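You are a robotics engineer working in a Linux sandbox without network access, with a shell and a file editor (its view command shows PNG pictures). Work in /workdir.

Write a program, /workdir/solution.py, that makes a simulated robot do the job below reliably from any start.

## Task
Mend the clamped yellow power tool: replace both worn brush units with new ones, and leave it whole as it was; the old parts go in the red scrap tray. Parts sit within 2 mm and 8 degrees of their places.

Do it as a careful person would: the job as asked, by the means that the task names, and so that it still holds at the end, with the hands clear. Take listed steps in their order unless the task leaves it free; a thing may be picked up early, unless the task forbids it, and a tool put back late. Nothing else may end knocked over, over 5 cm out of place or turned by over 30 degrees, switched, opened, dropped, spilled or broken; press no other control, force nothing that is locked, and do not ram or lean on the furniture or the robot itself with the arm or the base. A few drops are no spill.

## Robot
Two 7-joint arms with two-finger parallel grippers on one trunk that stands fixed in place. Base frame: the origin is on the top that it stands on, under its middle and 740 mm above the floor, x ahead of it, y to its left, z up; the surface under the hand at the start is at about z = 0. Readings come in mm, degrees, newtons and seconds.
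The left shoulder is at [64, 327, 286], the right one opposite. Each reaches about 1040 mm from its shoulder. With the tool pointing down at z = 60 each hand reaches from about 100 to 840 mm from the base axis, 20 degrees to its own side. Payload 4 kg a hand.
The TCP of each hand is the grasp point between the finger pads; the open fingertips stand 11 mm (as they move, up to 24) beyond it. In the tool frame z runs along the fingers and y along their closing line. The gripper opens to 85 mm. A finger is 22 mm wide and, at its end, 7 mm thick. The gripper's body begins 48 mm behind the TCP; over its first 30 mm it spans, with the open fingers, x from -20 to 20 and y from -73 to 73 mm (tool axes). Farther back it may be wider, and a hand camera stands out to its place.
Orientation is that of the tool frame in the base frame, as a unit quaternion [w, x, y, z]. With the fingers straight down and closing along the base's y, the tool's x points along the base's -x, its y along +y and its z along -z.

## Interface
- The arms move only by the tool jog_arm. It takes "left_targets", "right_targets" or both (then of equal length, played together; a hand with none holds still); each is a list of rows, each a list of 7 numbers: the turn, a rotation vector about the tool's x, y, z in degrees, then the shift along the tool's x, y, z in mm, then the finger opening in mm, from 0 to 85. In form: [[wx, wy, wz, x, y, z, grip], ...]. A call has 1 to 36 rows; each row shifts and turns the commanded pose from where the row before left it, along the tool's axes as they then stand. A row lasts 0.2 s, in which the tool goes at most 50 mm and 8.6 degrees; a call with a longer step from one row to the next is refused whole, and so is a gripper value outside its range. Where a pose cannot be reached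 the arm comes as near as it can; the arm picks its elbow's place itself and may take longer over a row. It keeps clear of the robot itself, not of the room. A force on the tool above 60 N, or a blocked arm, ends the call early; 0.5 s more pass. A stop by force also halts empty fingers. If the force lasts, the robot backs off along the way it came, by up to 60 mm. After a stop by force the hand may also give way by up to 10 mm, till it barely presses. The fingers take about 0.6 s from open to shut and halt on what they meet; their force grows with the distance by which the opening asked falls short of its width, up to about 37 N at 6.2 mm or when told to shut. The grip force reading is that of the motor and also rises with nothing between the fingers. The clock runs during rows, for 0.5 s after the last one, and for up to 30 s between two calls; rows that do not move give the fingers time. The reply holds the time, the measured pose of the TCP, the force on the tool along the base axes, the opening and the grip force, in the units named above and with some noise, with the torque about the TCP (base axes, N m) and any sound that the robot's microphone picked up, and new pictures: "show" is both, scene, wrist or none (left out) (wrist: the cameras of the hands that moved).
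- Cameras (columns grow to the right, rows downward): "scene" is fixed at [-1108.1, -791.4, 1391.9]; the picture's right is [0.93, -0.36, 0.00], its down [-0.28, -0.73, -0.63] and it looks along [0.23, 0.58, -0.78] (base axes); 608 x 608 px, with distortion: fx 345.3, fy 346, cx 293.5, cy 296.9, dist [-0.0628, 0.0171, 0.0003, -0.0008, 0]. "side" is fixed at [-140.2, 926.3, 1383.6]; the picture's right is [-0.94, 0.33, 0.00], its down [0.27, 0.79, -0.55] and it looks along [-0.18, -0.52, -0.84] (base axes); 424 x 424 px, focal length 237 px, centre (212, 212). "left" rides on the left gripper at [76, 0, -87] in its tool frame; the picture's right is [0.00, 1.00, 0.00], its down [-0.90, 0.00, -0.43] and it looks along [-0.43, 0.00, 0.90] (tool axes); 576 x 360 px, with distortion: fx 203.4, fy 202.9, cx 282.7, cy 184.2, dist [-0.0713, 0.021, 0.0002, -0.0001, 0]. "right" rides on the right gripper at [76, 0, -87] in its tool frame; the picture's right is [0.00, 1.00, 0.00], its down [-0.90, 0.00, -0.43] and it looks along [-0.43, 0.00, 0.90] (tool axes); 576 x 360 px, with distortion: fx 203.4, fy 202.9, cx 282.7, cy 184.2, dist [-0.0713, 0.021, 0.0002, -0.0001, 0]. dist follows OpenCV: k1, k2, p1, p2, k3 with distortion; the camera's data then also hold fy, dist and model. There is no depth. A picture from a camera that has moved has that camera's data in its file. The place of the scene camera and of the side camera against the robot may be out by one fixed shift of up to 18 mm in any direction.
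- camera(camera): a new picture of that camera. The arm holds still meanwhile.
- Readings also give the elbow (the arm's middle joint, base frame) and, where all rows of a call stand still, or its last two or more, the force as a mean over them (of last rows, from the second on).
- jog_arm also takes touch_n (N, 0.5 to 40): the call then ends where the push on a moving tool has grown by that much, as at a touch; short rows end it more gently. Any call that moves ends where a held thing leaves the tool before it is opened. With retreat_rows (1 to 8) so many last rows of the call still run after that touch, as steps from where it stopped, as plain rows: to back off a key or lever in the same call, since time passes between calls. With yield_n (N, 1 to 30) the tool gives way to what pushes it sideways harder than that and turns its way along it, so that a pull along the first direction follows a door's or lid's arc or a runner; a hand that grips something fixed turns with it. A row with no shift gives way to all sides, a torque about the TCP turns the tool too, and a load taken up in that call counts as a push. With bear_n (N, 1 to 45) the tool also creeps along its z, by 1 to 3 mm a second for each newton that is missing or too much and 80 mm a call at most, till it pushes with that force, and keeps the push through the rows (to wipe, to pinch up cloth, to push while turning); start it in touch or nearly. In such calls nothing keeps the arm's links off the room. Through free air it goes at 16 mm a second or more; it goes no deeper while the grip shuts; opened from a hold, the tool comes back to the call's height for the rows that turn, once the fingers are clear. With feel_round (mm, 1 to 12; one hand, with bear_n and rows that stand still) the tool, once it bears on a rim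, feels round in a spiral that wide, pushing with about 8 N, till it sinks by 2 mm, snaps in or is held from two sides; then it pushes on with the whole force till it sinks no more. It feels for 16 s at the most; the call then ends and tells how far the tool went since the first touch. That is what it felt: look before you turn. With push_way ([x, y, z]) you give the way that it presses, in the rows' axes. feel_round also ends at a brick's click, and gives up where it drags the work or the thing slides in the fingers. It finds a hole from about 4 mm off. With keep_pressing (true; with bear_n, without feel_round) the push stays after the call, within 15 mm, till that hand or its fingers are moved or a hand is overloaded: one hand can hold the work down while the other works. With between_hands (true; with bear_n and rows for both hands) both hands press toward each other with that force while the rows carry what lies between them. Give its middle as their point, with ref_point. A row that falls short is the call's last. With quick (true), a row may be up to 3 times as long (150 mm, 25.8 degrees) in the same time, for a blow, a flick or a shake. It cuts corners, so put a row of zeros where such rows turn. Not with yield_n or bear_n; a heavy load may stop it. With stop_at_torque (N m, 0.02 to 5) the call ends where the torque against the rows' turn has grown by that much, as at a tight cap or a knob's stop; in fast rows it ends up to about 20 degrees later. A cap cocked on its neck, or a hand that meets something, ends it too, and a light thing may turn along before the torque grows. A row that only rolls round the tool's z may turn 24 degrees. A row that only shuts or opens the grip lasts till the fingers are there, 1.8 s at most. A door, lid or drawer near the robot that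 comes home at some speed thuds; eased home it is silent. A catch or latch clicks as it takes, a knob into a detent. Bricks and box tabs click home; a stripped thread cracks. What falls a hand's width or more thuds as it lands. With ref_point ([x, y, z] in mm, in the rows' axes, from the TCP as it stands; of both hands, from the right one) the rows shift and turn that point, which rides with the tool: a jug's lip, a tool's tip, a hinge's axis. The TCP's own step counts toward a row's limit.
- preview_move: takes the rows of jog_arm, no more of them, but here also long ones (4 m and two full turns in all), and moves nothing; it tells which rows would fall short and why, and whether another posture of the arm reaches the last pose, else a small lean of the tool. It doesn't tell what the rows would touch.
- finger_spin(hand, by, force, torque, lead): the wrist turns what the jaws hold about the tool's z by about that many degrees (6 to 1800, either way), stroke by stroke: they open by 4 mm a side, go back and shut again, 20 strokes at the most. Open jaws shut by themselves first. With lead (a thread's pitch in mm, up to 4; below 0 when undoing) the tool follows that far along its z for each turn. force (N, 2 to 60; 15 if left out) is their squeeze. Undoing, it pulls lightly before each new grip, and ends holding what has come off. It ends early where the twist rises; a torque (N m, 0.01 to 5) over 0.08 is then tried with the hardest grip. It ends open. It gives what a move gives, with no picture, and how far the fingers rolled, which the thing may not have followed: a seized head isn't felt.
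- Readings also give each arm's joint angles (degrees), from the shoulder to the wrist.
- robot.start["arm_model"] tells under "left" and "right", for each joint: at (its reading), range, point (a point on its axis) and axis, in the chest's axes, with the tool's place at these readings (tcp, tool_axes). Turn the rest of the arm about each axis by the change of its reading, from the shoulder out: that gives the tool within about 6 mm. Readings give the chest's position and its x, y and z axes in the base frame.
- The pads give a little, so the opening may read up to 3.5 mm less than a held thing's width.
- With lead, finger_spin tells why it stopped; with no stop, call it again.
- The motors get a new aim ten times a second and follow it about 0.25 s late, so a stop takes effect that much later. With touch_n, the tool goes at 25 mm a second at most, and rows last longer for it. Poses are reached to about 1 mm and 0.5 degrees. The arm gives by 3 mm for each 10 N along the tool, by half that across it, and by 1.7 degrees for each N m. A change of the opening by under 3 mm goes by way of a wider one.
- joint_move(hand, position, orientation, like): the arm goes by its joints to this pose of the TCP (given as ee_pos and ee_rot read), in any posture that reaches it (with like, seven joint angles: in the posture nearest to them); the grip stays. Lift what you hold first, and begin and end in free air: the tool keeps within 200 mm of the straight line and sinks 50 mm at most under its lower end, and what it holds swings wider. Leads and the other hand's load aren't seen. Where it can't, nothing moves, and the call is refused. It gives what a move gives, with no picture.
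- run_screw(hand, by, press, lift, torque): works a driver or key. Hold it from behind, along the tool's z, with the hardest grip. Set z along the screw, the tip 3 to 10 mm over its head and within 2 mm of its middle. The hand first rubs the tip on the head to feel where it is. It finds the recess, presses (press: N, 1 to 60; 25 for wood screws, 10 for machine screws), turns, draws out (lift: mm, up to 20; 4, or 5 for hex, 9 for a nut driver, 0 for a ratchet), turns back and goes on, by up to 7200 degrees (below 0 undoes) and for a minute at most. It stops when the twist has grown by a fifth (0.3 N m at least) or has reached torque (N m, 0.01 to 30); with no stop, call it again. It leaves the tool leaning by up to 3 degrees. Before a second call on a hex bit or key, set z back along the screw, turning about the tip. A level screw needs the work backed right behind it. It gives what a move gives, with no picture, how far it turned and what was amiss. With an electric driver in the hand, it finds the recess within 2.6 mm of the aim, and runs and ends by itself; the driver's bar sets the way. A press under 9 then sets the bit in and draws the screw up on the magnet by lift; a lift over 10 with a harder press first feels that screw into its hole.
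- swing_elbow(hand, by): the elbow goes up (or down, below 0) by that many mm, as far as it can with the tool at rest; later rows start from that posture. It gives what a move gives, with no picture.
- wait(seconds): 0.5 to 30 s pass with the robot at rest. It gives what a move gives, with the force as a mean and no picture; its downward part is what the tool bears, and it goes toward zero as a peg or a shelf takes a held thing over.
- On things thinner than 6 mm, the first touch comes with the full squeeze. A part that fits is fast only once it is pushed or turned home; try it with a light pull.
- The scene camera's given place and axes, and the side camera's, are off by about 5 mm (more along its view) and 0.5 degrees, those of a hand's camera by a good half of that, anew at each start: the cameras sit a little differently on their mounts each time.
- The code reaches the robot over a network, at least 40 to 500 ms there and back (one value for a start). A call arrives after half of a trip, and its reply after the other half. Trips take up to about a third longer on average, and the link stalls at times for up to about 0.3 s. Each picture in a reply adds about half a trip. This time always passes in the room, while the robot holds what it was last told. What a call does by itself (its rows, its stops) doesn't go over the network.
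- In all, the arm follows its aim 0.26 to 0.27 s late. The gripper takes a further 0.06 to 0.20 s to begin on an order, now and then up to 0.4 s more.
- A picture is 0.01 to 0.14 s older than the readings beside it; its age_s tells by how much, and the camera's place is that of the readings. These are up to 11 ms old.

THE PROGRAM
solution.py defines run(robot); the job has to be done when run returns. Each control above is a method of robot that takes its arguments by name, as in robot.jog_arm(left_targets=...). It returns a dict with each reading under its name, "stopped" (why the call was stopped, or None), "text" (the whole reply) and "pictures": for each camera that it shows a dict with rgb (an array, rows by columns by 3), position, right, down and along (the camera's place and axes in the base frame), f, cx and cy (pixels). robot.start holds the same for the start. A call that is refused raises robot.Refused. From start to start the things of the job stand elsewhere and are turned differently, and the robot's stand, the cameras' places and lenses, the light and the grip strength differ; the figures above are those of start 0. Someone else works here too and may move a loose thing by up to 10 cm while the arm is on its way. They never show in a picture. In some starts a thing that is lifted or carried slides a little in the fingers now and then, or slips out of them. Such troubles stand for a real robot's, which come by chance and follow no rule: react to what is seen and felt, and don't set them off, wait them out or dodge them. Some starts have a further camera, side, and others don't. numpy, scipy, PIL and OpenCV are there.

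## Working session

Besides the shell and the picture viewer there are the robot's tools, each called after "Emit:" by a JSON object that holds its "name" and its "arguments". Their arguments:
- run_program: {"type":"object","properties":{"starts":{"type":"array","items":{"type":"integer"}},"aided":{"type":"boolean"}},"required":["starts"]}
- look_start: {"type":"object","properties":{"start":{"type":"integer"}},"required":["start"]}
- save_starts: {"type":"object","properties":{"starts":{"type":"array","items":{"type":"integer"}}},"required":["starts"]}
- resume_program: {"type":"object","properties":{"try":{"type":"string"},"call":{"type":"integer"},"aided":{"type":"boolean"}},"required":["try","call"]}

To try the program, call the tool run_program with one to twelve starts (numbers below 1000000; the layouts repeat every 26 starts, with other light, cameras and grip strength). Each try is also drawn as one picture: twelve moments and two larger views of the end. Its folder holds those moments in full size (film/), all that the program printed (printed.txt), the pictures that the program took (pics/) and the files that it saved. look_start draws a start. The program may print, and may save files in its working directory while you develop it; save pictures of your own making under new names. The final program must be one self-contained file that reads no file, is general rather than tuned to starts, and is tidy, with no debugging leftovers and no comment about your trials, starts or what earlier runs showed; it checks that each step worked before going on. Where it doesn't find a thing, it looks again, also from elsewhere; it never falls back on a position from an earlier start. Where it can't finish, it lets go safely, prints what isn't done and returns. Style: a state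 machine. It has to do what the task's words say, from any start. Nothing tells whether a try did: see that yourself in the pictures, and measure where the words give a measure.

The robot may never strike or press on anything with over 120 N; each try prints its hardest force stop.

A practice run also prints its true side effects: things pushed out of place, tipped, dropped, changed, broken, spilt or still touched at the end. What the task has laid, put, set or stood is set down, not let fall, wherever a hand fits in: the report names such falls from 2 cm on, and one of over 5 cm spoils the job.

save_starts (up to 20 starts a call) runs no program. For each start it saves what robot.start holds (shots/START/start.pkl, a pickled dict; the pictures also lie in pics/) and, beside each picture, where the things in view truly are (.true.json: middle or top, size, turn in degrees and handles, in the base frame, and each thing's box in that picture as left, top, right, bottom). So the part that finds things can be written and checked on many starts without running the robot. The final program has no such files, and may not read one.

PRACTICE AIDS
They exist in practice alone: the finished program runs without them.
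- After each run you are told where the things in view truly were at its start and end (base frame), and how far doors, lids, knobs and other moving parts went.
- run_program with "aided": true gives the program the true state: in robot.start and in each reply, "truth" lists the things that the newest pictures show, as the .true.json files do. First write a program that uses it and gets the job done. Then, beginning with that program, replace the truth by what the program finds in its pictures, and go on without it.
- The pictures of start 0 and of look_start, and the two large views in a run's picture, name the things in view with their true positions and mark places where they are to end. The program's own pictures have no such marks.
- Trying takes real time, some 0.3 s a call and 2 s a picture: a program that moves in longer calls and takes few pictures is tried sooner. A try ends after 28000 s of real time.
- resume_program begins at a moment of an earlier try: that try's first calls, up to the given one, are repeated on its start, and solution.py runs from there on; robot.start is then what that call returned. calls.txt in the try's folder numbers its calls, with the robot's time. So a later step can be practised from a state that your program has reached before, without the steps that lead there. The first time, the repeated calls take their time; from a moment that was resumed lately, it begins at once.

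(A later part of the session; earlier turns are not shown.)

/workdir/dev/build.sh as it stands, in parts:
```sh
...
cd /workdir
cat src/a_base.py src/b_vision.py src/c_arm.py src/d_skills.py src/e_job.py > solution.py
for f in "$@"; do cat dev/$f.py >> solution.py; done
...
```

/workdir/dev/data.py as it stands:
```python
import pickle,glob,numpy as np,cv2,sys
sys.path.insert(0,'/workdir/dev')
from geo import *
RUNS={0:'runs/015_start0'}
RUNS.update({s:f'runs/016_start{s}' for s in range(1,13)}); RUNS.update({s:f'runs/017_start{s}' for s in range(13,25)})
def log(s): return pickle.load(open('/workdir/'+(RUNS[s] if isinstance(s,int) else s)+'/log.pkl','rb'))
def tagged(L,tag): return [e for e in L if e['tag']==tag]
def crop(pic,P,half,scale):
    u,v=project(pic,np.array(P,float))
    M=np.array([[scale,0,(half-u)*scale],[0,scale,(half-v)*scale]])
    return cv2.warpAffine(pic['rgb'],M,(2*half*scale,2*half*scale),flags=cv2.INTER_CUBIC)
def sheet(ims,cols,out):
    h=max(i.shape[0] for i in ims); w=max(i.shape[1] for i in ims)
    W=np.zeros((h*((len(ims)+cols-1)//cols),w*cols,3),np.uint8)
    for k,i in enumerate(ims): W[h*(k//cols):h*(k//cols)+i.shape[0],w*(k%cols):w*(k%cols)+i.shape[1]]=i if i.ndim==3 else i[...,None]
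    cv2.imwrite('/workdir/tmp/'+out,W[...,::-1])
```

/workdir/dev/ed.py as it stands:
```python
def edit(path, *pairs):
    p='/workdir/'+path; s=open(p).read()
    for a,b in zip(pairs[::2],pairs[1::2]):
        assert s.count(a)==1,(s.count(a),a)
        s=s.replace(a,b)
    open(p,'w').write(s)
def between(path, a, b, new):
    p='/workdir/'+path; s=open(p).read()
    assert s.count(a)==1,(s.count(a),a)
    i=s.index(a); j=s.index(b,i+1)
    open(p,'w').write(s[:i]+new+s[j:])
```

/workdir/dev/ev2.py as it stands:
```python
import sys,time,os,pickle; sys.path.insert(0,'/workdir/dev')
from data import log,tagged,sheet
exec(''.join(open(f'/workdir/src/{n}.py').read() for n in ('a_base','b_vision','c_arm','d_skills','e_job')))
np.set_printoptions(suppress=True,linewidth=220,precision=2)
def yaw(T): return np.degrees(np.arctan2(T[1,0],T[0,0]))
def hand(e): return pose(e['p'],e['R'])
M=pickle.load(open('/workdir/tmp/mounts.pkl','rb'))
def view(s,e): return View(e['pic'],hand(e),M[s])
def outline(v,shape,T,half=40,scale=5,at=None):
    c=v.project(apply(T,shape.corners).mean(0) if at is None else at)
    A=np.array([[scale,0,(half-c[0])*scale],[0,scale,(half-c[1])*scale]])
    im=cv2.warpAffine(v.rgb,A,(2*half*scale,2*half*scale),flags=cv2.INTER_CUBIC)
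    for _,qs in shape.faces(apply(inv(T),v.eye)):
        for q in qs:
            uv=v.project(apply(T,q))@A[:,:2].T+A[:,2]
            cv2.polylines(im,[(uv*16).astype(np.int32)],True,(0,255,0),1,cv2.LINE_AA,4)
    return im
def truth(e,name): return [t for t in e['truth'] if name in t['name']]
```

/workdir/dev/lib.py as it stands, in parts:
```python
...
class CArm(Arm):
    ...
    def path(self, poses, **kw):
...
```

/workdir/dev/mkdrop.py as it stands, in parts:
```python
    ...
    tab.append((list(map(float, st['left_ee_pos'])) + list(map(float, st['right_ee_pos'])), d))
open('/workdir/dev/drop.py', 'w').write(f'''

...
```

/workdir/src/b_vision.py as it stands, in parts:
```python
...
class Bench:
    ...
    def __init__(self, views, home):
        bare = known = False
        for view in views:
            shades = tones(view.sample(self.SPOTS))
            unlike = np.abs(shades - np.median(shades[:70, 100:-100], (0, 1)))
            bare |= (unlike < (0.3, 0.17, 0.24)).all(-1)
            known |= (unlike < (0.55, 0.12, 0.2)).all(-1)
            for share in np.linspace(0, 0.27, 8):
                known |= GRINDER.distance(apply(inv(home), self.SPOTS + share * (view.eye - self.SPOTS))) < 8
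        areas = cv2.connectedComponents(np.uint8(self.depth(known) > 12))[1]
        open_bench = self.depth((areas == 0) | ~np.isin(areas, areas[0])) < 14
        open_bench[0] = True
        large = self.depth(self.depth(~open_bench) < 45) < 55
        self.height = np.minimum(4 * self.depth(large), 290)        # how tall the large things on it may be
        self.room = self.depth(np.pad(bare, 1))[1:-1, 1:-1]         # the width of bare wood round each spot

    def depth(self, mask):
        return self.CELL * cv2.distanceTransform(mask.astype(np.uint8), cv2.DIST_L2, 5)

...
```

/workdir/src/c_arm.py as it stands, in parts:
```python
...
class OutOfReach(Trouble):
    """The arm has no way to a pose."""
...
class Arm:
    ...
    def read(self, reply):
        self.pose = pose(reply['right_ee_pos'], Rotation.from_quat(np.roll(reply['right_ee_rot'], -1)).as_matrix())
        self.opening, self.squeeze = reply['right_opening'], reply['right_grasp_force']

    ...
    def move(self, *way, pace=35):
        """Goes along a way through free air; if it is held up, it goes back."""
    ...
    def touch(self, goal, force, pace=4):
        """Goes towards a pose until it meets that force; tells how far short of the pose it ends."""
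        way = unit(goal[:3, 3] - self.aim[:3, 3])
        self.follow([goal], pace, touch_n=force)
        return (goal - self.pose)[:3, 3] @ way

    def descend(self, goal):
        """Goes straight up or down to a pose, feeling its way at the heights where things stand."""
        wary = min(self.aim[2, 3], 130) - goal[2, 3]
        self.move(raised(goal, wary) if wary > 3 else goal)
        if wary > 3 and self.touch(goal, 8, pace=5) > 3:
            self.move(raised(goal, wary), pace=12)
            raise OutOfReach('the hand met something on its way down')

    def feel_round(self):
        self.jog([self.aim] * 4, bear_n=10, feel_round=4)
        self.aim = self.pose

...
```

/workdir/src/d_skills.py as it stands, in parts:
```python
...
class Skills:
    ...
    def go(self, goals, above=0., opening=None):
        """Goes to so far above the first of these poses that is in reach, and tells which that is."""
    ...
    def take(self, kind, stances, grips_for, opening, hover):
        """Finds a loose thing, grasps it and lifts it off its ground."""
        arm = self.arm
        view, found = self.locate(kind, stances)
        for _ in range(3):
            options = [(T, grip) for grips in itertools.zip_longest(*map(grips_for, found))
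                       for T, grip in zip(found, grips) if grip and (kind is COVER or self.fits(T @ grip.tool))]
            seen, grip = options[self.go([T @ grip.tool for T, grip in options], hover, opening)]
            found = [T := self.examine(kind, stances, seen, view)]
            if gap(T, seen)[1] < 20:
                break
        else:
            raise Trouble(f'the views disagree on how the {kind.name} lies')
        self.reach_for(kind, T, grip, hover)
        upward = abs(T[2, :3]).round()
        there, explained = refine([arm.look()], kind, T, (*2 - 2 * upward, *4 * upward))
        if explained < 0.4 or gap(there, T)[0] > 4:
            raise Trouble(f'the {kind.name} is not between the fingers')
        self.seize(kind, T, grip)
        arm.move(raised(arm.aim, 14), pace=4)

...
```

View /workdir/tmp/t10.png

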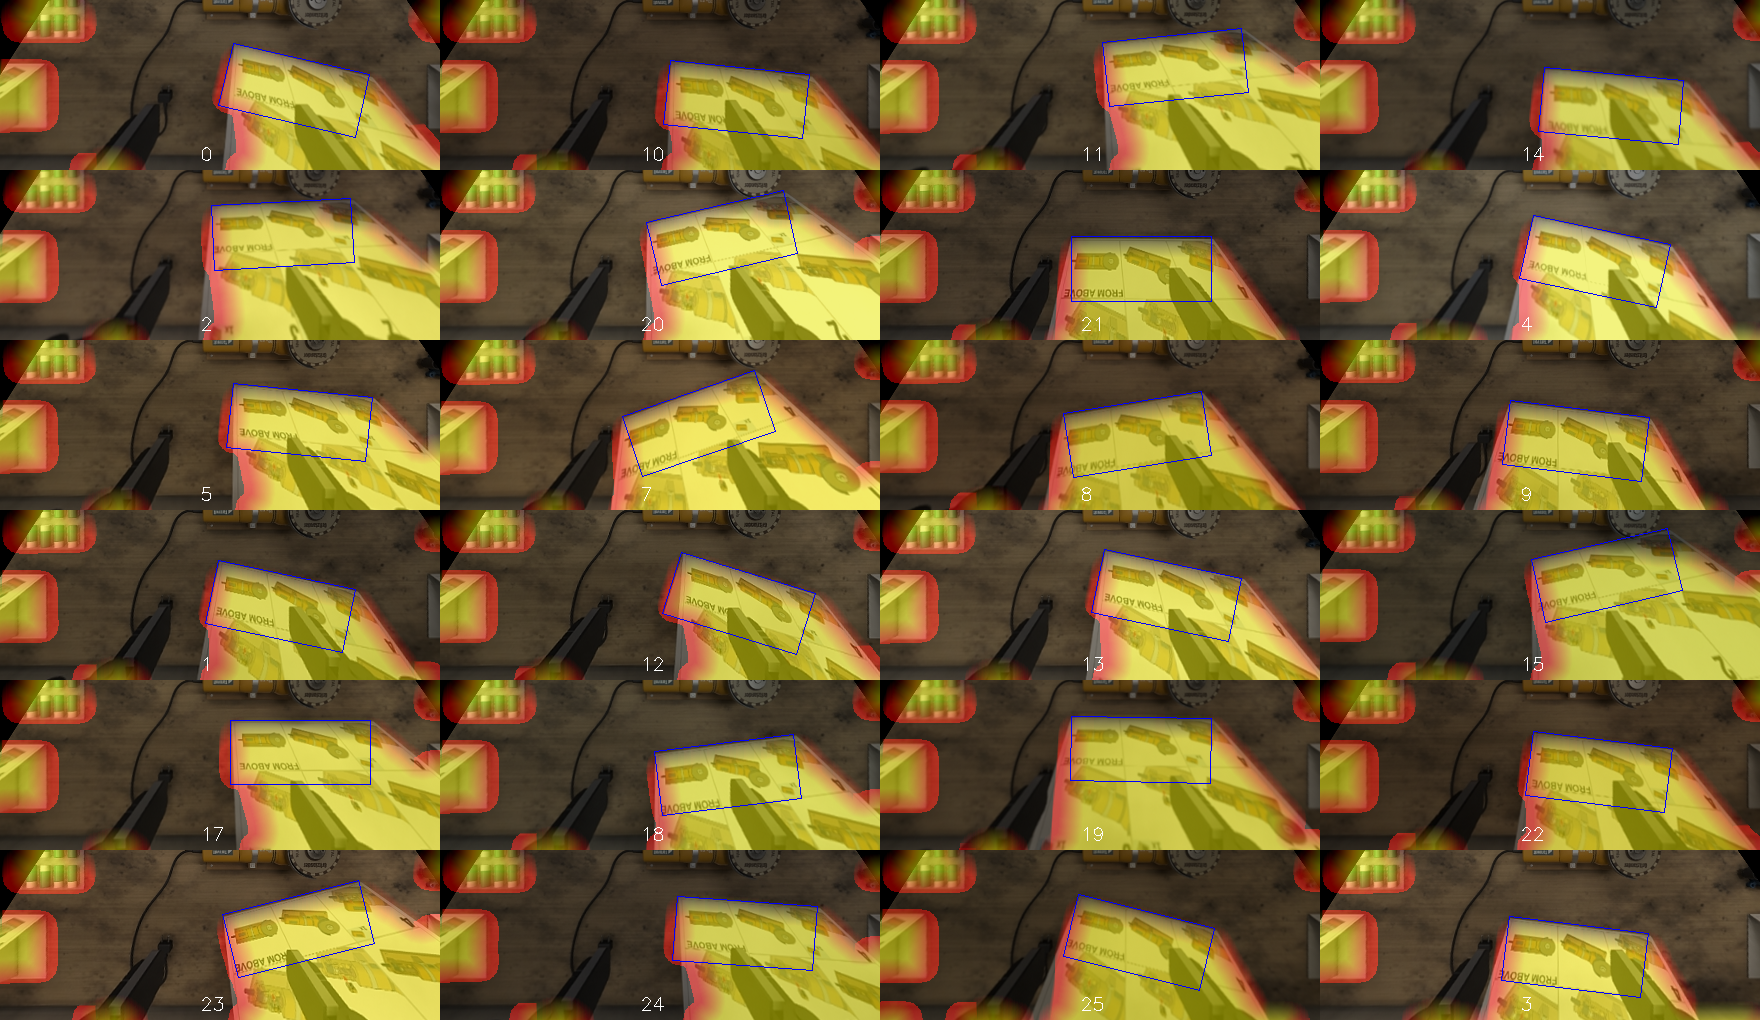

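```bash
cd /workdir; cat > /tmp/e32.py <<'E'
import sys; sys.path.insert(0,'/workdir/dev')
from ed import *
edit('src/b_vision.py',
'''        self.height = np.minimum(4 * self.depth(large), 290)        # how tall the large things on it may be
''','''        behind_front = cv2.dilate(np.float32(self.CELL * large * np.cumsum(large, 0)), np.ones((1, 17)))
        self.height = np.minimum(4 * behind_front, 290)             # large things may be as tall as a leaflet stand
''')
between('src/c_arm.py','    def descend(','    def feel_round','''    def descend(self, goal):
        """Goes straight to a pose; downwards it feels its way."""
        start = self.aim
        if start[2, 3] < goal[2, 3] + 3:
            self.move(goal)
        elif self.touch(goal, 8, pace=5) > 3:
            self.move(start, pace=12)
            raise OutOfReach('the hand met something on its way down')

''')
edit('src/d_skills.py',
'''            seen, grip = options[self.go([T @ grip.tool for T, grip in options], hover, opening)]
''','''            try:
                seen, grip = options[self.go([T @ grip.tool for T, grip in options], hover, opening)]
            except OutOfReach:
                self.misses += map(kind.spot, found)
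                raise
''')
E
python3 /tmp/e32.py; python3 dev/mkdrop.py "{2:[('seat_unit','y<130')], 5:[('seat_unit','y<75')], 8:[('seat_unit','y<40')], 10:[('fetch_unit','z>55'),('seat_unit','z>140')], 14:[('scrap_unit','y<-110')], 22:[('set_aside','y<-50')]}"; dev/build.sh trace drop
```

```text
1245 solution.py
```

Emit:
{"name": "run_program", "arguments": {"starts": [2,5,8,10,14,22], "aided": true}}

```text
start 2: the program ran to its end; ended at 1952 s after 964 calls; force stops 0; side effects: none; picture: runs/027_start2/film.png
truly, at the start (base frame, mm): tail cover middle [151.0, 5.0, 68.0], turned -90.0 degrees; scrap tray top [31.0, -210.0, 4.0], turned -93.0 degrees; grinder leaflet middle [343.0, 188.0, 133.0], turned -87.0 degrees; loose mains plug middle [427.0, -160.0, 12.0], turned -90.0 degrees; black mains lead middle [377.0, -194.0, 8.0]; stator middle [208.0, 645.0, 33.0], turned -90.0 degrees
truly, at the end (base frame, mm): new brush unit middle [390.0, -420.0, 7.0], turned 0.0 degrees; tail cover middle [317.0, -324.0, 12.0], turned -179.0 degrees; worn brush unit middle [51.0, -217.0, 17.0], turned -93.0 degrees; worn brush unit middle [22.0, -218.0, 17.0], turned 94.0 degrees; scrap tray top [31.0, -210.0, 4.0], turned -93.0 degrees; grinder leaflet middle [343.0, 188.0, 133.0], turned -87.0 degrees; black mains lead middle [377.0, -194.0, 8.0]; loose mains plug middle [427.0, -160.0, 12.0], turned -90.0 degrees; stator middle [208.0, 645.0, 33.0], turned -90.0 degrees; spares tray middle [3.0, 206.0, 4.0], turned -80.0 degrees; red scrap tray middle [31.0, -210.0, 11.0], turned -93.0 degrees
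seat_unit: the new brush unit has left the fingers
Not done: 2 new unit(s) not seated; the cover is not shut

start 5: the program ran to its end; ended at 1014 s after 644 calls; force stops 0; side effects: none; picture: runs/027_start5/film.png
truly, at the start (base frame, mm): tail cover middle [151.0, 5.0, 68.0], turned -90.0 degrees; scrap tray top [31.0, -210.0, 4.0], turned -93.0 degrees; grinder leaflet middle [398.0, 238.0, 133.0], turned -96.0 degrees; loose mains plug middle [427.0, -160.0, 12.0], turned -90.0 degrees; black mains lead middle [377.0, -194.0, 8.0]; stator middle [208.0, 645.0, 33.0], turned -90.0 degrees
truly, at the end (base frame, mm): new brush unit middle [168.0, 17.0, 59.0], turned -90.0 degrees; tail cover middle [316.0, -325.0, 12.0], turned -180.0 degrees; worn brush unit middle [50.0, -217.0, 17.0], turned -92.0 degrees; worn brush unit middle [19.0, -217.0, 17.0], turned 91.0 degrees; scrap tray top [31.0, -210.0, 4.0], turned -93.0 degrees; grinder leaflet middle [398.0, 238.0, 133.0], turned -96.0 degrees; black mains lead middle [377.0, -194.0, 8.0]; loose mains plug middle [427.0, -160.0, 12.0], turned -90.0 degrees; spares tray middle [8.0, 199.0, 4.0], turned -79.0 degrees; red scrap tray middle [31.0, -210.0, 11.0], turned -93.0 degrees; stator middle [208.0, 645.0, 33.0], turned -90.0 degrees
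seat_unit: the new brush unit has left the fingers
fetch_unit: the new brush unit is not where it was seen
fetch_unit: the place is out of reach
fetch_unit: the place is out of reach
fetch_unit: the place is out of reach
fetch_unit: the place is out of reach
fetch_unit: no new brush unit is to be seen
fetch_unit: no new brush unit is to be seen
Not done: 1 new unit(s) not seated; the cover is not shut

start 8: the program ran to its end; ended at 1836 s after 988 calls; force stops 0; side effects: none; picture: runs/027_start8/film.png
truly, at the start (base frame, mm): tail cover middle [151.0, 5.0, 68.0], turned -90.0 degrees; scrap tray top [31.0, -210.0, 4.0], turned -93.0 degrees; motor leaflet middle [435.0, 830.0, 133.0], turned -90.0 degrees; grinder leaflet middle [434.0, 112.0, 133.0], turned -81.0 degrees; stator middle [208.0, 645.0, 33.0], turned -90.0 degrees; loose mains plug middle [427.0, -160.0, 12.0], turned -90.0 degrees; black mains lead middle [377.0, -194.0, 8.0]
truly, at the end (base frame, mm): new brush unit middle [20.0, 176.0, 17.0], turned -63.0 degrees; new brush unit middle [437.0, -373.0, 8.0], turned 82.0 degrees; tail cover middle [316.0, -350.0, 12.0], turned -179.0 degrees; worn brush unit middle [52.0, -218.0, 17.0], turned -93.0 degrees; worn brush unit middle [21.0, -217.0, 17.0], turned 90.0 degrees; scrap tray top [31.0, -210.0, 4.0], turned -93.0 degrees; grinder leaflet middle [434.0, 112.0, 133.0], turned -81.0 degrees; motor leaflet middle [435.0, 830.0, 133.0], turned -90.0 degrees; stator middle [208.0, 645.0, 33.0], turned -90.0 degrees; black mains lead middle [377.0, -194.0, 8.0]; loose mains plug middle [427.0, -160.0, 12.0], turned -90.0 degrees; spares tray middle [12.0, 197.0, 4.0], turned -59.0 degrees; red scrap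 tray middle [31.0, -210.0, 11.0], turned -93.0 degrees
seat_unit: the new brush unit has left the fingers
Not done: 2 new unit(s) not seated; the cover is not shut

start 10: the program ran to its end; ended at 1062 s after 891 calls; force stops 0; side effects: none; picture: runs/027_start10/film.png
truly, at the start (base frame, mm): tail cover middle [151.0, 5.0, 68.0], turned -90.0 degrees; scrap tray top [31.0, -210.0, 4.0], turned -93.0 degrees; grinder leaflet middle [448.0, 230.0, 133.0], turned -96.0 degrees; loose mains plug middle [427.0, -160.0, 12.0], turned -90.0 degrees; black mains lead middle [377.0, -194.0, 8.0]; stator middle [208.0, 645.0, 33.0], turned -90.0 degrees; motor leaflet middle [435.0, 830.0, 133.0], turned -90.0 degrees; fan cowl middle [96.0, 525.0, 21.0], turned -90.0 degrees
truly, at the end (base frame, mm): tail cover middle [316.0, -323.0, 12.0], turned -180.0 degrees; scrap tray top [31.0, -210.0, 4.0], turned -93.0 degrees; battery leaflet middle [435.0, -730.0, 133.0], turned -90.0 degrees; battery cell middle [224.0, -584.0, 14.0], turned 0.0 degrees; battery cell middle [138.0, -584.0, 14.0], turned 180.0 degrees; top cradle middle [1.0, -645.0, 10.0], turned -92.0 degrees; battery cell middle [224.0, -545.0, 14.0], turned 0.0 degrees; battery cell middle [138.0, -545.0, 14.0], turned 0.0 degrees; battery cell middle [224.0, -506.0, 14.0], turned 180.0 degrees; cell rack middle [181.0, -505.0, 4.0], turned -90.0 degrees; battery cell middle [138.0, -506.0, 14.0], turned 0.0 degrees; stator middle [208.0, 645.0, 33.0], turned -90.0 degrees; grinder leaflet middle [448.0, 230.0, 133.0], turned -96.0 degrees; battery cell middle [224.0, -467.0, 14.0], turned 0.0 degrees; battery cell middle [138.0, -467.0, 14.0], turned 180.0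 degrees; motor leaflet middle [435.0, 830.0, 133.0], turned -90.0 degrees
fetch_unit: the new brush unit has left the fingers
seat_unit: the new brush unit has left the fingers
fetch_unit: the place is out of reach
fetch_unit: the place is out of reach
fetch_unit: the place is out of reach
fetch_unit: the place is out of reach
fetch_unit: the new brush unit is not where it was seen
fetch_unit: the place is out of reach
fetch_unit: no new brush unit is to be seen
fetch_unit: no new brush unit is to be seen
Not done: 1 new unit(s) not seated; the cover is not shut

start 14: the program ran to its end; ended at 526 s after 243 calls; force stops 0; side effects: none; picture: runs/027_start14/film.png
truly, at the start (base frame, mm): tail cover middle [151.0, 5.0, 68.0], turned -90.0 degrees; scrap tray top [31.0, -210.0, 4.0], turned -93.0 degrees; grinder leaflet middle [468.0, 214.0, 133.0], turned -95.0 degrees; loose mains plug middle [427.0, -160.0, 12.0], turned -90.0 degrees; black mains lead middle [377.0, -194.0, 8.0]
truly, at the end (base frame, mm): tail cover middle [151.0, 5.0, 68.0], turned -90.0 degrees; worn brush unit middle [187.0, -378.0, 8.0], turned -66.0 degrees; worn brush unit middle [52.0, -214.0, 17.0], turned 89.0 degrees; scrap tray top [31.0, -210.0, 4.0], turned -93.0 degrees; grinder leaflet middle [468.0, 214.0, 133.0], turned -95.0 degrees; black mains lead middle [377.0, -194.0, 8.0]; loose mains plug middle [427.0, -160.0, 12.0], turned -90.0 degrees; spares tray middle [12.0, 197.0, 4.0], turned -115.0 degrees; red scrap tray middle [31.0, -210.0, 11.0], turned -93.0 degrees
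scrap_unit: the worn brush unit has left the fingers
gather_unit: no worn brush unit is to be seen
Not done: 1 worn unit(s) not in the scrap tray

start 22: the program ran to its end; ended at 349 s after 197 calls; force stops 0; side effects: none; picture: runs/027_start22/film.png
truly, at the start (base frame, mm): tail cover middle [151.0, 5.0, 68.0], turned -90.0 degrees; scrap tray top [31.0, -210.0, 4.0], turned -93.0 degrees; grinder leaflet middle [426.0, 178.0, 133.0], turned -97.0 degrees; loose mains plug middle [427.0, -160.0, 12.0], turned -90.0 degrees; black mains lead middle [377.0, -194.0, 8.0]
truly, at the end (base frame, mm): tail cover middle [272.0, -58.0, 12.0], turned -139.0 degrees; worn brush unit middle [168.0, 17.0, 59.0], turned -90.0 degrees; worn brush unit middle [134.0, 17.0, 59.0], turned 90.0 degrees; scrap tray top [31.0, -210.0, 4.0], turned -93.0 degrees; grinder leaflet middle [426.0, 178.0, 133.0], turned -97.0 degrees; black mains lead middle [377.0, -194.0, 8.0]; loose mains plug middle [427.0, -160.0, 12.0], turned -90.0 degrees; spares tray middle [-1.0, 176.0, 4.0], turned -88.0 degrees; red scrap tray middle [31.0, -210.0, 11.0], turned -93.0 degrees
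set_aside: the tail cover has left the fingers
fetch_cover: the tail cover is not where it was seen
fetch_cover: the tail cover is not where it was seen
fetch_cover: no tail cover is to be seen
fetch_cover: no tail cover is to be seen
fetch_cover: no tail cover is to be seen
Not done: 2 worn unit(s) not in the scrap tray; 2 new unit(s) not seated; the cover is not shut
```

```bash
cd /workdir; f(){ awk '/DROP/{f=1} f' runs/027_start$1/log.txt | sed 's/| tail[^|]*//g; s/| red[^|]*//; s/| worn[^|]*//g' | grep -v '^      scan' | cut -c1-190; }; f 2 | sed -n 8,100p | grep -v -E "^   #[0-9]+ t[0-9]+ n[0-9]+  " ; f 2 | grep -A3 "touch_n': 3" | head -20
```

```text
      content empty
== fetch_unit cover=parked ['empty', 'empty'] scrapped=2 real 432 tail[[318,-324]] new [[113,122],[2,228]] scra[[31,-211]]
   #134 t256 n12 {'touch_n': 8} [ 88.3 114.4  97. ] yaw 87.5 z[ 0.27 -0.27 -0.93] f [0.0, 0.5, -0.3] open 3.9 0.2  
   look 21 | new  [74.0, 96.0, 7.0] y51.0 t90 | new  [-1.0, 228.0, 17.0] y-76.0 t0 
      match new brush unit 0.66 [84.6 95.1  7.8] yaw 75.0 z[ 0.97 -0.26  0.  ]
   #140 t272 n16 {'touch_n': 8} [71.7 99.1 51.8] yaw 164.7 z[-0. -0. -1.] f [0.0, 0.5, 0.4] open 32.1 0.1  
   look 22 | new  [74.0, 96.0, 7.0] y51.0 t90 | new  [-1.0, 228.0, 17.0] y-76.0 t0 
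      match new brush unit 0.51 [84.7 89.9  8.7] yaw -30.0 z[ 0.87 -0.5   0.  ]
      fit 2v [83.  88.8  8.7] yaw -30.0 z[ 0.78 -0.63  0.  ] q 0.91 moved [ 0.  -1.8 -0.9]
      previews refused 2 right hand would fall short: row 8, 9, 10, 11, 12, 13, 14, 15, 16, 17, 18, 19 (row 8: the arm would meet the robot's body; short by 0.0 mm and 4.0 degrees; no c
   #147 t284 n14 {'touch_n': 8} [ 59.3 109.   47.3] yaw 141.7 z[ 0.55 -0.44 -0.71] f [0.9, 0.1, 0.1] open 32.1 0.0  
   look 23 | new  [74.0, 96.0, 7.0] y51.0 t90 
      match new brush unit 0.63 [82.9 88.6  8.7] yaw -40.0 z[ 0.77 -0.64  0.  ]
      fit 2v [83.  88.7  8.6] yaw -40.0 z[ 0.78 -0.63  0.  ] q 0.93 moved [0.1 0.2 0. ]
   #149 t289 n7 {'touch_n': 4} [ 59.6 109.   26.5] yaw 140.9 z[ 0.55 -0.44 -0.7 ] f [0.4, -0.3, 0.0] open 32.1 0.1  
   look 24 | new  [74.0, 96.0, 7.0] y51.0 t90 
      fit 1v [86.1 87.1  8.6] yaw -40.0 z[ 0.79 -0.62  0.  ] q 0.92 moved [0.  0.6 3.4]
== set_aside cover=parked ['empty', 'empty'] scrapped=2 real 519 tail[[318,-324]] new [[2,228]] scra[[31,-211]]
   #157 t307 n19 {'touch_n': 8} [ 389.3 -402.5   47.3] yaw 90.4 z[ 0.   -0.71 -0.71] f [0.7, 0.3, -0.4] open 16.3 27.1  
   #158 t310 n16 {'touch_n': 3} [ 388.2 -403.7   26.6] yaw 90.4 z[ 0.   -0.71 -0.71] f [-0.2, -0.6, 0.6] open 16.3 27.9 stopped in row 9 (right hand): the force 
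== fetch_unit cover=parked ['empty', 'empty'] scrapped=2 real 557 tail[[318,-324]] new [[390,-420],[2,228]] scra[[31,-211]]
   #164 t323 n8 {'touch_n': 8} [ 449.4 -395.7   78.9] yaw 177.8 z[-0.26 -0.26 -0.93] f [-0.3, -0.2, 0.5] open 31.6 0.0  
   look 25 | new  [389.0, -422.0, 7.0] y0.0 t90 
      match new brush unit 0.84 [ 388.3 -434.2    8.7] yaw -90.0 z[-0. -1.  0.]
   #170 t337 n13 {'touch_n': 8} [ 388.1 -419.8   53.5] yaw 90.2 z[-0.  0. -1.] f [0.6, -0.1, -0.9] open 31.6 0.2  
   look 26 | new  [389.0, -422.0, 7.0] y0.0 t90 
      match new brush unit 0.82 [ 388.3 -434.2    8.7] yaw -90.0 z[-0. -1.  0.]
      fit 2v [ 388.7 -433.6    9. ] yaw -90.0 z[ 0.01 -1.    0.  ] q 0.95 moved [-0.3  0.4 -0.6]
   #173 t343 n6 {'touch_n': 4} [ 388.3 -419.4   32.5] yaw 90.6 z[-0.  0. -1.] f [0.0, 0.0, 0.2] open 31.6 0.2  
   look 27 | new  [389.0, -422.0, 7.0] y0.0 t90 
      fit 1v [ 388.5 -433.5    9. ] yaw -90.0 z[ 0.02 -1.    0.  ] q 0.88 moved [ 0.  -0.1 -0.1]
== set_aside cover=parked ['empty', 'empty'] scrapped=2 real 661 tail[[318,-324]] new [[2,228]] scra[[31,-211]]
   #181 t354 n16 {'touch_n': 3} [ 389.9 -417.5   32.9] yaw 90.1 z[-0.  0. -1.] f [-0.8, 0.3, -0.1] open 16.4 27.3 stopped in row 9 (right hand): the force 
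== fetch_unit cover=parked ['empty', 'empty'] scrapped=2 real 673 tail[[318,-324]] new [[390,-420],[2,228]] scra[[31,-211]]
   #187 t367 n8 {'touch_n': 8} [ 448.  -396.6   77.7] yaw 177.9 z[-0.26 -0.27 -0.93] f [0.5, -0.2, 0.1] open 32.4 0.0  
   look 28 | new  [390.0, -420.0, 7.0] y0.0 t90 
      match new brush unit 0.85 [ 390.  -432.3    8.7] yaw -90.0 z[-0. -1.  0.]
   #193 t382 n13 {'touch_n': 8} [ 390.1 -418.9   54.1] yaw 89.8 z[-0.  0. -1.] f [0.1, -0.4, 0.2] open 32.4 0.1  
   look 29 | new  [390.0, -420.0, 7.0] y0.0 t90 
      match new brush unit 0.80 [ 390.  -432.3    8.7] yaw -90.0 z[-0. -1.  0.]
      fit 2v [ 389.9 -431.5   10.1] yaw -90.0 z[-0.01 -1.    0.  ] q 0.95 moved [-1.4 -0.1 -0.8]
   #196 t388 n7 {'touch_n': 4} [ 390.3 -417.3   34.2] yaw 89.8 z[-0.  0. -1.] f [0.0, 0.3, 0.4] open 32.4 0.2  
   look 30 | new  [390.0, -420.0, 7.0] y0.0 t90 
      fit 1v [ 389.8 -431.4   10.1] yaw -90.0 z[-0. -1.  0.] q 0.89 moved [ 0.  -0.1 -0.1]
== set_aside cover=parked ['empty', 'empty'] scrapped=2 real 716 tail[[318,-324]] new [[2,228]] scra[[31,-211]]
   #204 t398 n16 {'touch_n': 3} [ 390.  -417.8   34.1] yaw 90.2 z[-0. -0. -1.] f [-0.9, -0.2, 1.0] open 16.0 28.1 stopped in row 9 (right hand): the force 
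== fetch_unit cover=parked ['empty', 'empty'] scrapped=2 real 729 tail[[318,-324]] new [[390,-420],[2,228]] scra[[31,-211]]
   #210 t411 n8 {'touch_n': 8} [ 448.4 -396.4   78.8] yaw 177.7 z[-0.26 -0.27 -0.93] f [0.0, 0.0, 0.6] open 32.1 0.0  
   look 31 | new  [390.0, -421.0, 7.0] y0.0 t90 
      match new brush unit 0.85 [ 390.  -433.2    8.7] yaw -90.0 z[-0. -1.  0.]
   #158 t310 n16 {'touch_n': 3} [ 388.2 -403.7   26.6] yaw 90.4 z[ 0.   -0.71 -0.71] f [-0.2, -0.6, 0.6] open 16.3 27.9 stopped in row 9 (right hand): the force 
   #159 t311 n3  [ 388.5 -402.7   26.5] yaw 90.4 z[ 0.   -0.71 -0.71] f [0.4, -0.1, 0.4] open 31.6 0.1  
   #160 t313 n6  [ 389.3 -381.2   48.5] yaw 90.4 z[ 0.   -0.71 -0.71] f [0.7, 0.6, -0.2] open 31.6 0.1  
== fetch_unit cover=parked ['empty', 'empty'] scrapped=2 real 557 tail[[318,-324]] new [[390,-420],[2,228]] scra[[31,-211]]
--
   #181 t354 n16 {'touch_n': 3} [ 389.9 -417.5   32.9] yaw 90.1 z[-0.  0. -1.] f [-0.8, 0.3, -0.1] open 16.4 27.3 stopped in row 9 (right hand): the force 
   #182 t356 n3  [ 390.  -417.6   32.8] yaw 90.1 z[-0.  0. -1.] f [-0.6, 0.9, -0.7] open 32.4 0.0  
   #183 t358 n6  [ 390.2 -417.5   63.1] yaw 90.1 z[ 0.  0. -1.] f [0.4, -0.3, 0.0] open 32.4 0.1  
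== fetch_unit cover=parked ['empty', 'empty'] scrapped=2 real 673 tail[[318,-324]] new [[390,-420],[2,228]] scra[[31,-211]]
--
   #204 t398 n16 {'touch_n': 3} [ 390.  -417.8   34.1] yaw 90.2 z[-0. -0. -1.] f [-0.9, -0.2, 1.0] open 16.0 28.1 stopped in row 9 (right hand): the force 
   #205 t400 n3  [ 390.  -417.9   34. ] yaw 90.2 z[-0. -0. -1.] f [1.0, 0.7, -0.2] open 32.1 0.1  
   #206 t402 n6  [ 390.1 -419.2   63.9] yaw 90.2 z[-0. -0. -1.] f [0.1, 0.5, 0.3] open 32.1 0.0  
== fetch_unit cover=parked ['empty', 'empty'] scrapped=2 real 729 tail[[318,-324]] new [[390,-420],[2,228]] scra[[31,-211]]
--
   #225 t441 n16 {'touch_n': 3} [ 389.6 -418.3   33.6] yaw 90.2 z[-0.01 -0.   -1.  ] f [-0.2, -0.6, 0.6] open 16.1 27.5 stopped in row 9 (right hand): the force 
   #226 t443 n3  [ 389.6 -418.3   33.5] yaw 90.2 z[-0.01 -0.   -1.  ] f [0.0, -1.1, -0.5] open 31.9 0.1  
   #227 t445 n6  [ 389.9 -418.1   63.4] yaw 90.2 z[-0. -0. -1.] f [-0.2, 0.5, -0.4] open 31.9 0.1  
== fetch_unit cover=parked ['empty', 'empty'] scrapped=2 real 791 tail[[318,-324]] new [[390,-420],[2,228]] scra[[31,-211]]
--
```

```bash
cd /workdir; f(){ awk '/DROP/{f=1} f' runs/027_start$1/log.txt | sed 's/| red[^|]*//; s/| worn[^|]*//g' | grep -v '^      scan' | cut -c1-190; }; f 22 | grep -v -E "^   #[0-9]+ t[0-9]+ n[0-9]+  " | head -30; for s in 5 10; do f $s | grep -E 'DROP|look' | sed 's/| tail[^|]*//g' | awk '{$2="";print}' | uniq | head -12; done;  cat > /tmp/t8.py <<'E'
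exec(open('/workdir/dev/ev2.py').read())
L=log('runs/027_start22'); a=[e['pic']['rgb'] for e in L if e['tag']=='fetch_cover'][:4]
for s in (5,10):
    L=log(f'runs/027_start{s}'); a.append([e['pic']['rgb'] for e in L if e['tag']=='check_pockets'][-1])
cv2.imwrite('/workdir/tmp/t8.png',np.vstack([np.hstack(a[i:i+2]) for i in (0,2,4)])[...,::-1])
E
python3 /tmp/t8.py
```

```text
   DROP at [179. -54. 128.]
== fetch_cover cover=astray ['worn', 'worn'] scrapped=0 real 151 tail[[179,-55]] new [[-5,197],[-3,154]] scra[[32,-207]]
   #49 t96 n8 {'touch_n': 8} [213.8 -54.5  94.8] yaw 179.9 z[-0.  0. -1.] f [-0.2, 0.5, -0.1] open 44.8 0.1  
   look 10 | tail [272.0, -58.0, 12.0] y-139.0 t180 
      match tail cover 
      match tail cover 
   look 11 | tail [272.0, -58.0, 12.0] y-139.0 t180 
      suggested tail cover [269. -63.]
   #56 t109 n27 {'touch_n': 8} [304.1 -62.5  96.2] yaw 179.9 z[-0.  0. -1.] f [0.8, 0.9, 0.1] open 44.8 0.1  
   look 12 | tail [272.0, -58.0, 12.0] y-139.0 t180 
      match tail cover 0.61 [265.1 -62.8  26.3] yaw -135.0 z[0. 0. 1.]
   #62 t118 n10 {'touch_n': 8} [265.8 -62.9  67. ] yaw -135.2 z[ 0.   -0.01 -1.  ] f [-0.3, 0.1, -1.1] open 71.8 0.2  
   look 13 | tail [272.0, -58.0, 12.0] y-139.0 t180 
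      match tail cover 
== fetch_cover cover=astray ['worn', 'worn'] scrapped=0 real 196 tail[[265,-63]] new [[-5,197],[-3,154]] scra[[32,-207]]
   look 14 | tail [272.0, -58.0, 12.0] y-139.0 t180 
      match tail cover 0.60 [265.1 -62.8  26.3] yaw -135.0 z[0. 0. 1.]
      match tail cover 0.60 [265.1 -62.8  26.3] yaw -135.0 z[0. 0. 1.]
   #71 t131 n10 {'touch_n': 8} [265.1 -63.2  67.3] yaw -134.7 z[-0.  0. -1.] f [-0.2, -0.1, 0.5] open 71.8 0.1  
   look 15 | tail [272.0, -58.0, 12.0] y-139.0 t180 
      match tail cover 
== fetch_cover cover=astray ['worn', 'worn'] scrapped=0 real 216 tail[[265,-63]] new [[-5,197],[-3,154]] scra[[32,-207]]
   #76 t138 n5 {'touch_n': 8} [300.2 -62.7  95.2] yaw -180.0 z[ 0. -0. -1.] f [0.6, 0.3, 0.1] open 71.8 0.0  
   look 16 | tail [272.0, -58.0, 12.0] y-139.0 t180 
      match tail cover 0.60 [265.1 -62.8  26.3] yaw -135.0 z[0. 0. 1.]
      match tail cover 0.60 [265.1 -62.8  26.3] yaw -135.0 z[0. 0. 1.]
   look 17 | tail [272.0, -58.0, 12.0] y-139.0 t180 
      suggested tail cover
   look 18 | tail [272.0, -58.0, 12.0] y-139.0 t180 
   look 19 | tail [272.0, -58.0, 12.0] y-139.0 t180 
DROP  [155. 69. 170.]
look  | new [-11.0, 79.0, 7.0] y-90.0 t90
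look 
look  | new [4.0, 220.0, 17.0] y-75.0 t0
look 
look  | new [-11.0, 79.0, 7.0] y-90.0 t90 | new [4.0, 220.0, 17.0] y-75.0 t0
look  | new [-11.0, 79.0, 7.0] y-90.0 t90 | new [7.0, 190.0, 17.0] y-82.0 t0
look  | new [168.0, 17.0, 92.0] y-90.0 t0
look  | new [-11.0, 79.0, 7.0] y-90.0 t90 | new [168.0, 17.0, 59.0] y-90.0 t0
look  | new [168.0, 17.0, 59.0] y-90.0 t0
look  | new [-11.0, 79.0, 7.0] y-90.0 t90 | new [168.0, 17.0, 59.0] y-90.0 t0
look  | new [168.0, 17.0, 59.0] y-90.0 t0
DROP  [ 16. 217. 56.]
look 
look  | new [-5.0, 178.0, 17.0] y-113.0 t0 | new [13.0, 218.0, 17.0] y-108.0 t0
DROP  [ 48. 176. 147.]
look 
look  | new [-5.0, 178.0, 17.0] y-113.0 t0 | new [69.0, 220.0, 7.0] y-167.0 t90
look  | new [69.0, 220.0, 7.0] y-167.0 t90
look  | new [-5.0, 178.0, 17.0] y-113.0 t0 | new [69.0, 220.0, 7.0] y-167.0 t90
look  | new [69.0, 220.0, 7.0] y-167.0 t90
look 
look  | new [69.0, 220.0, 7.0] y-167.0 t90
look 
```

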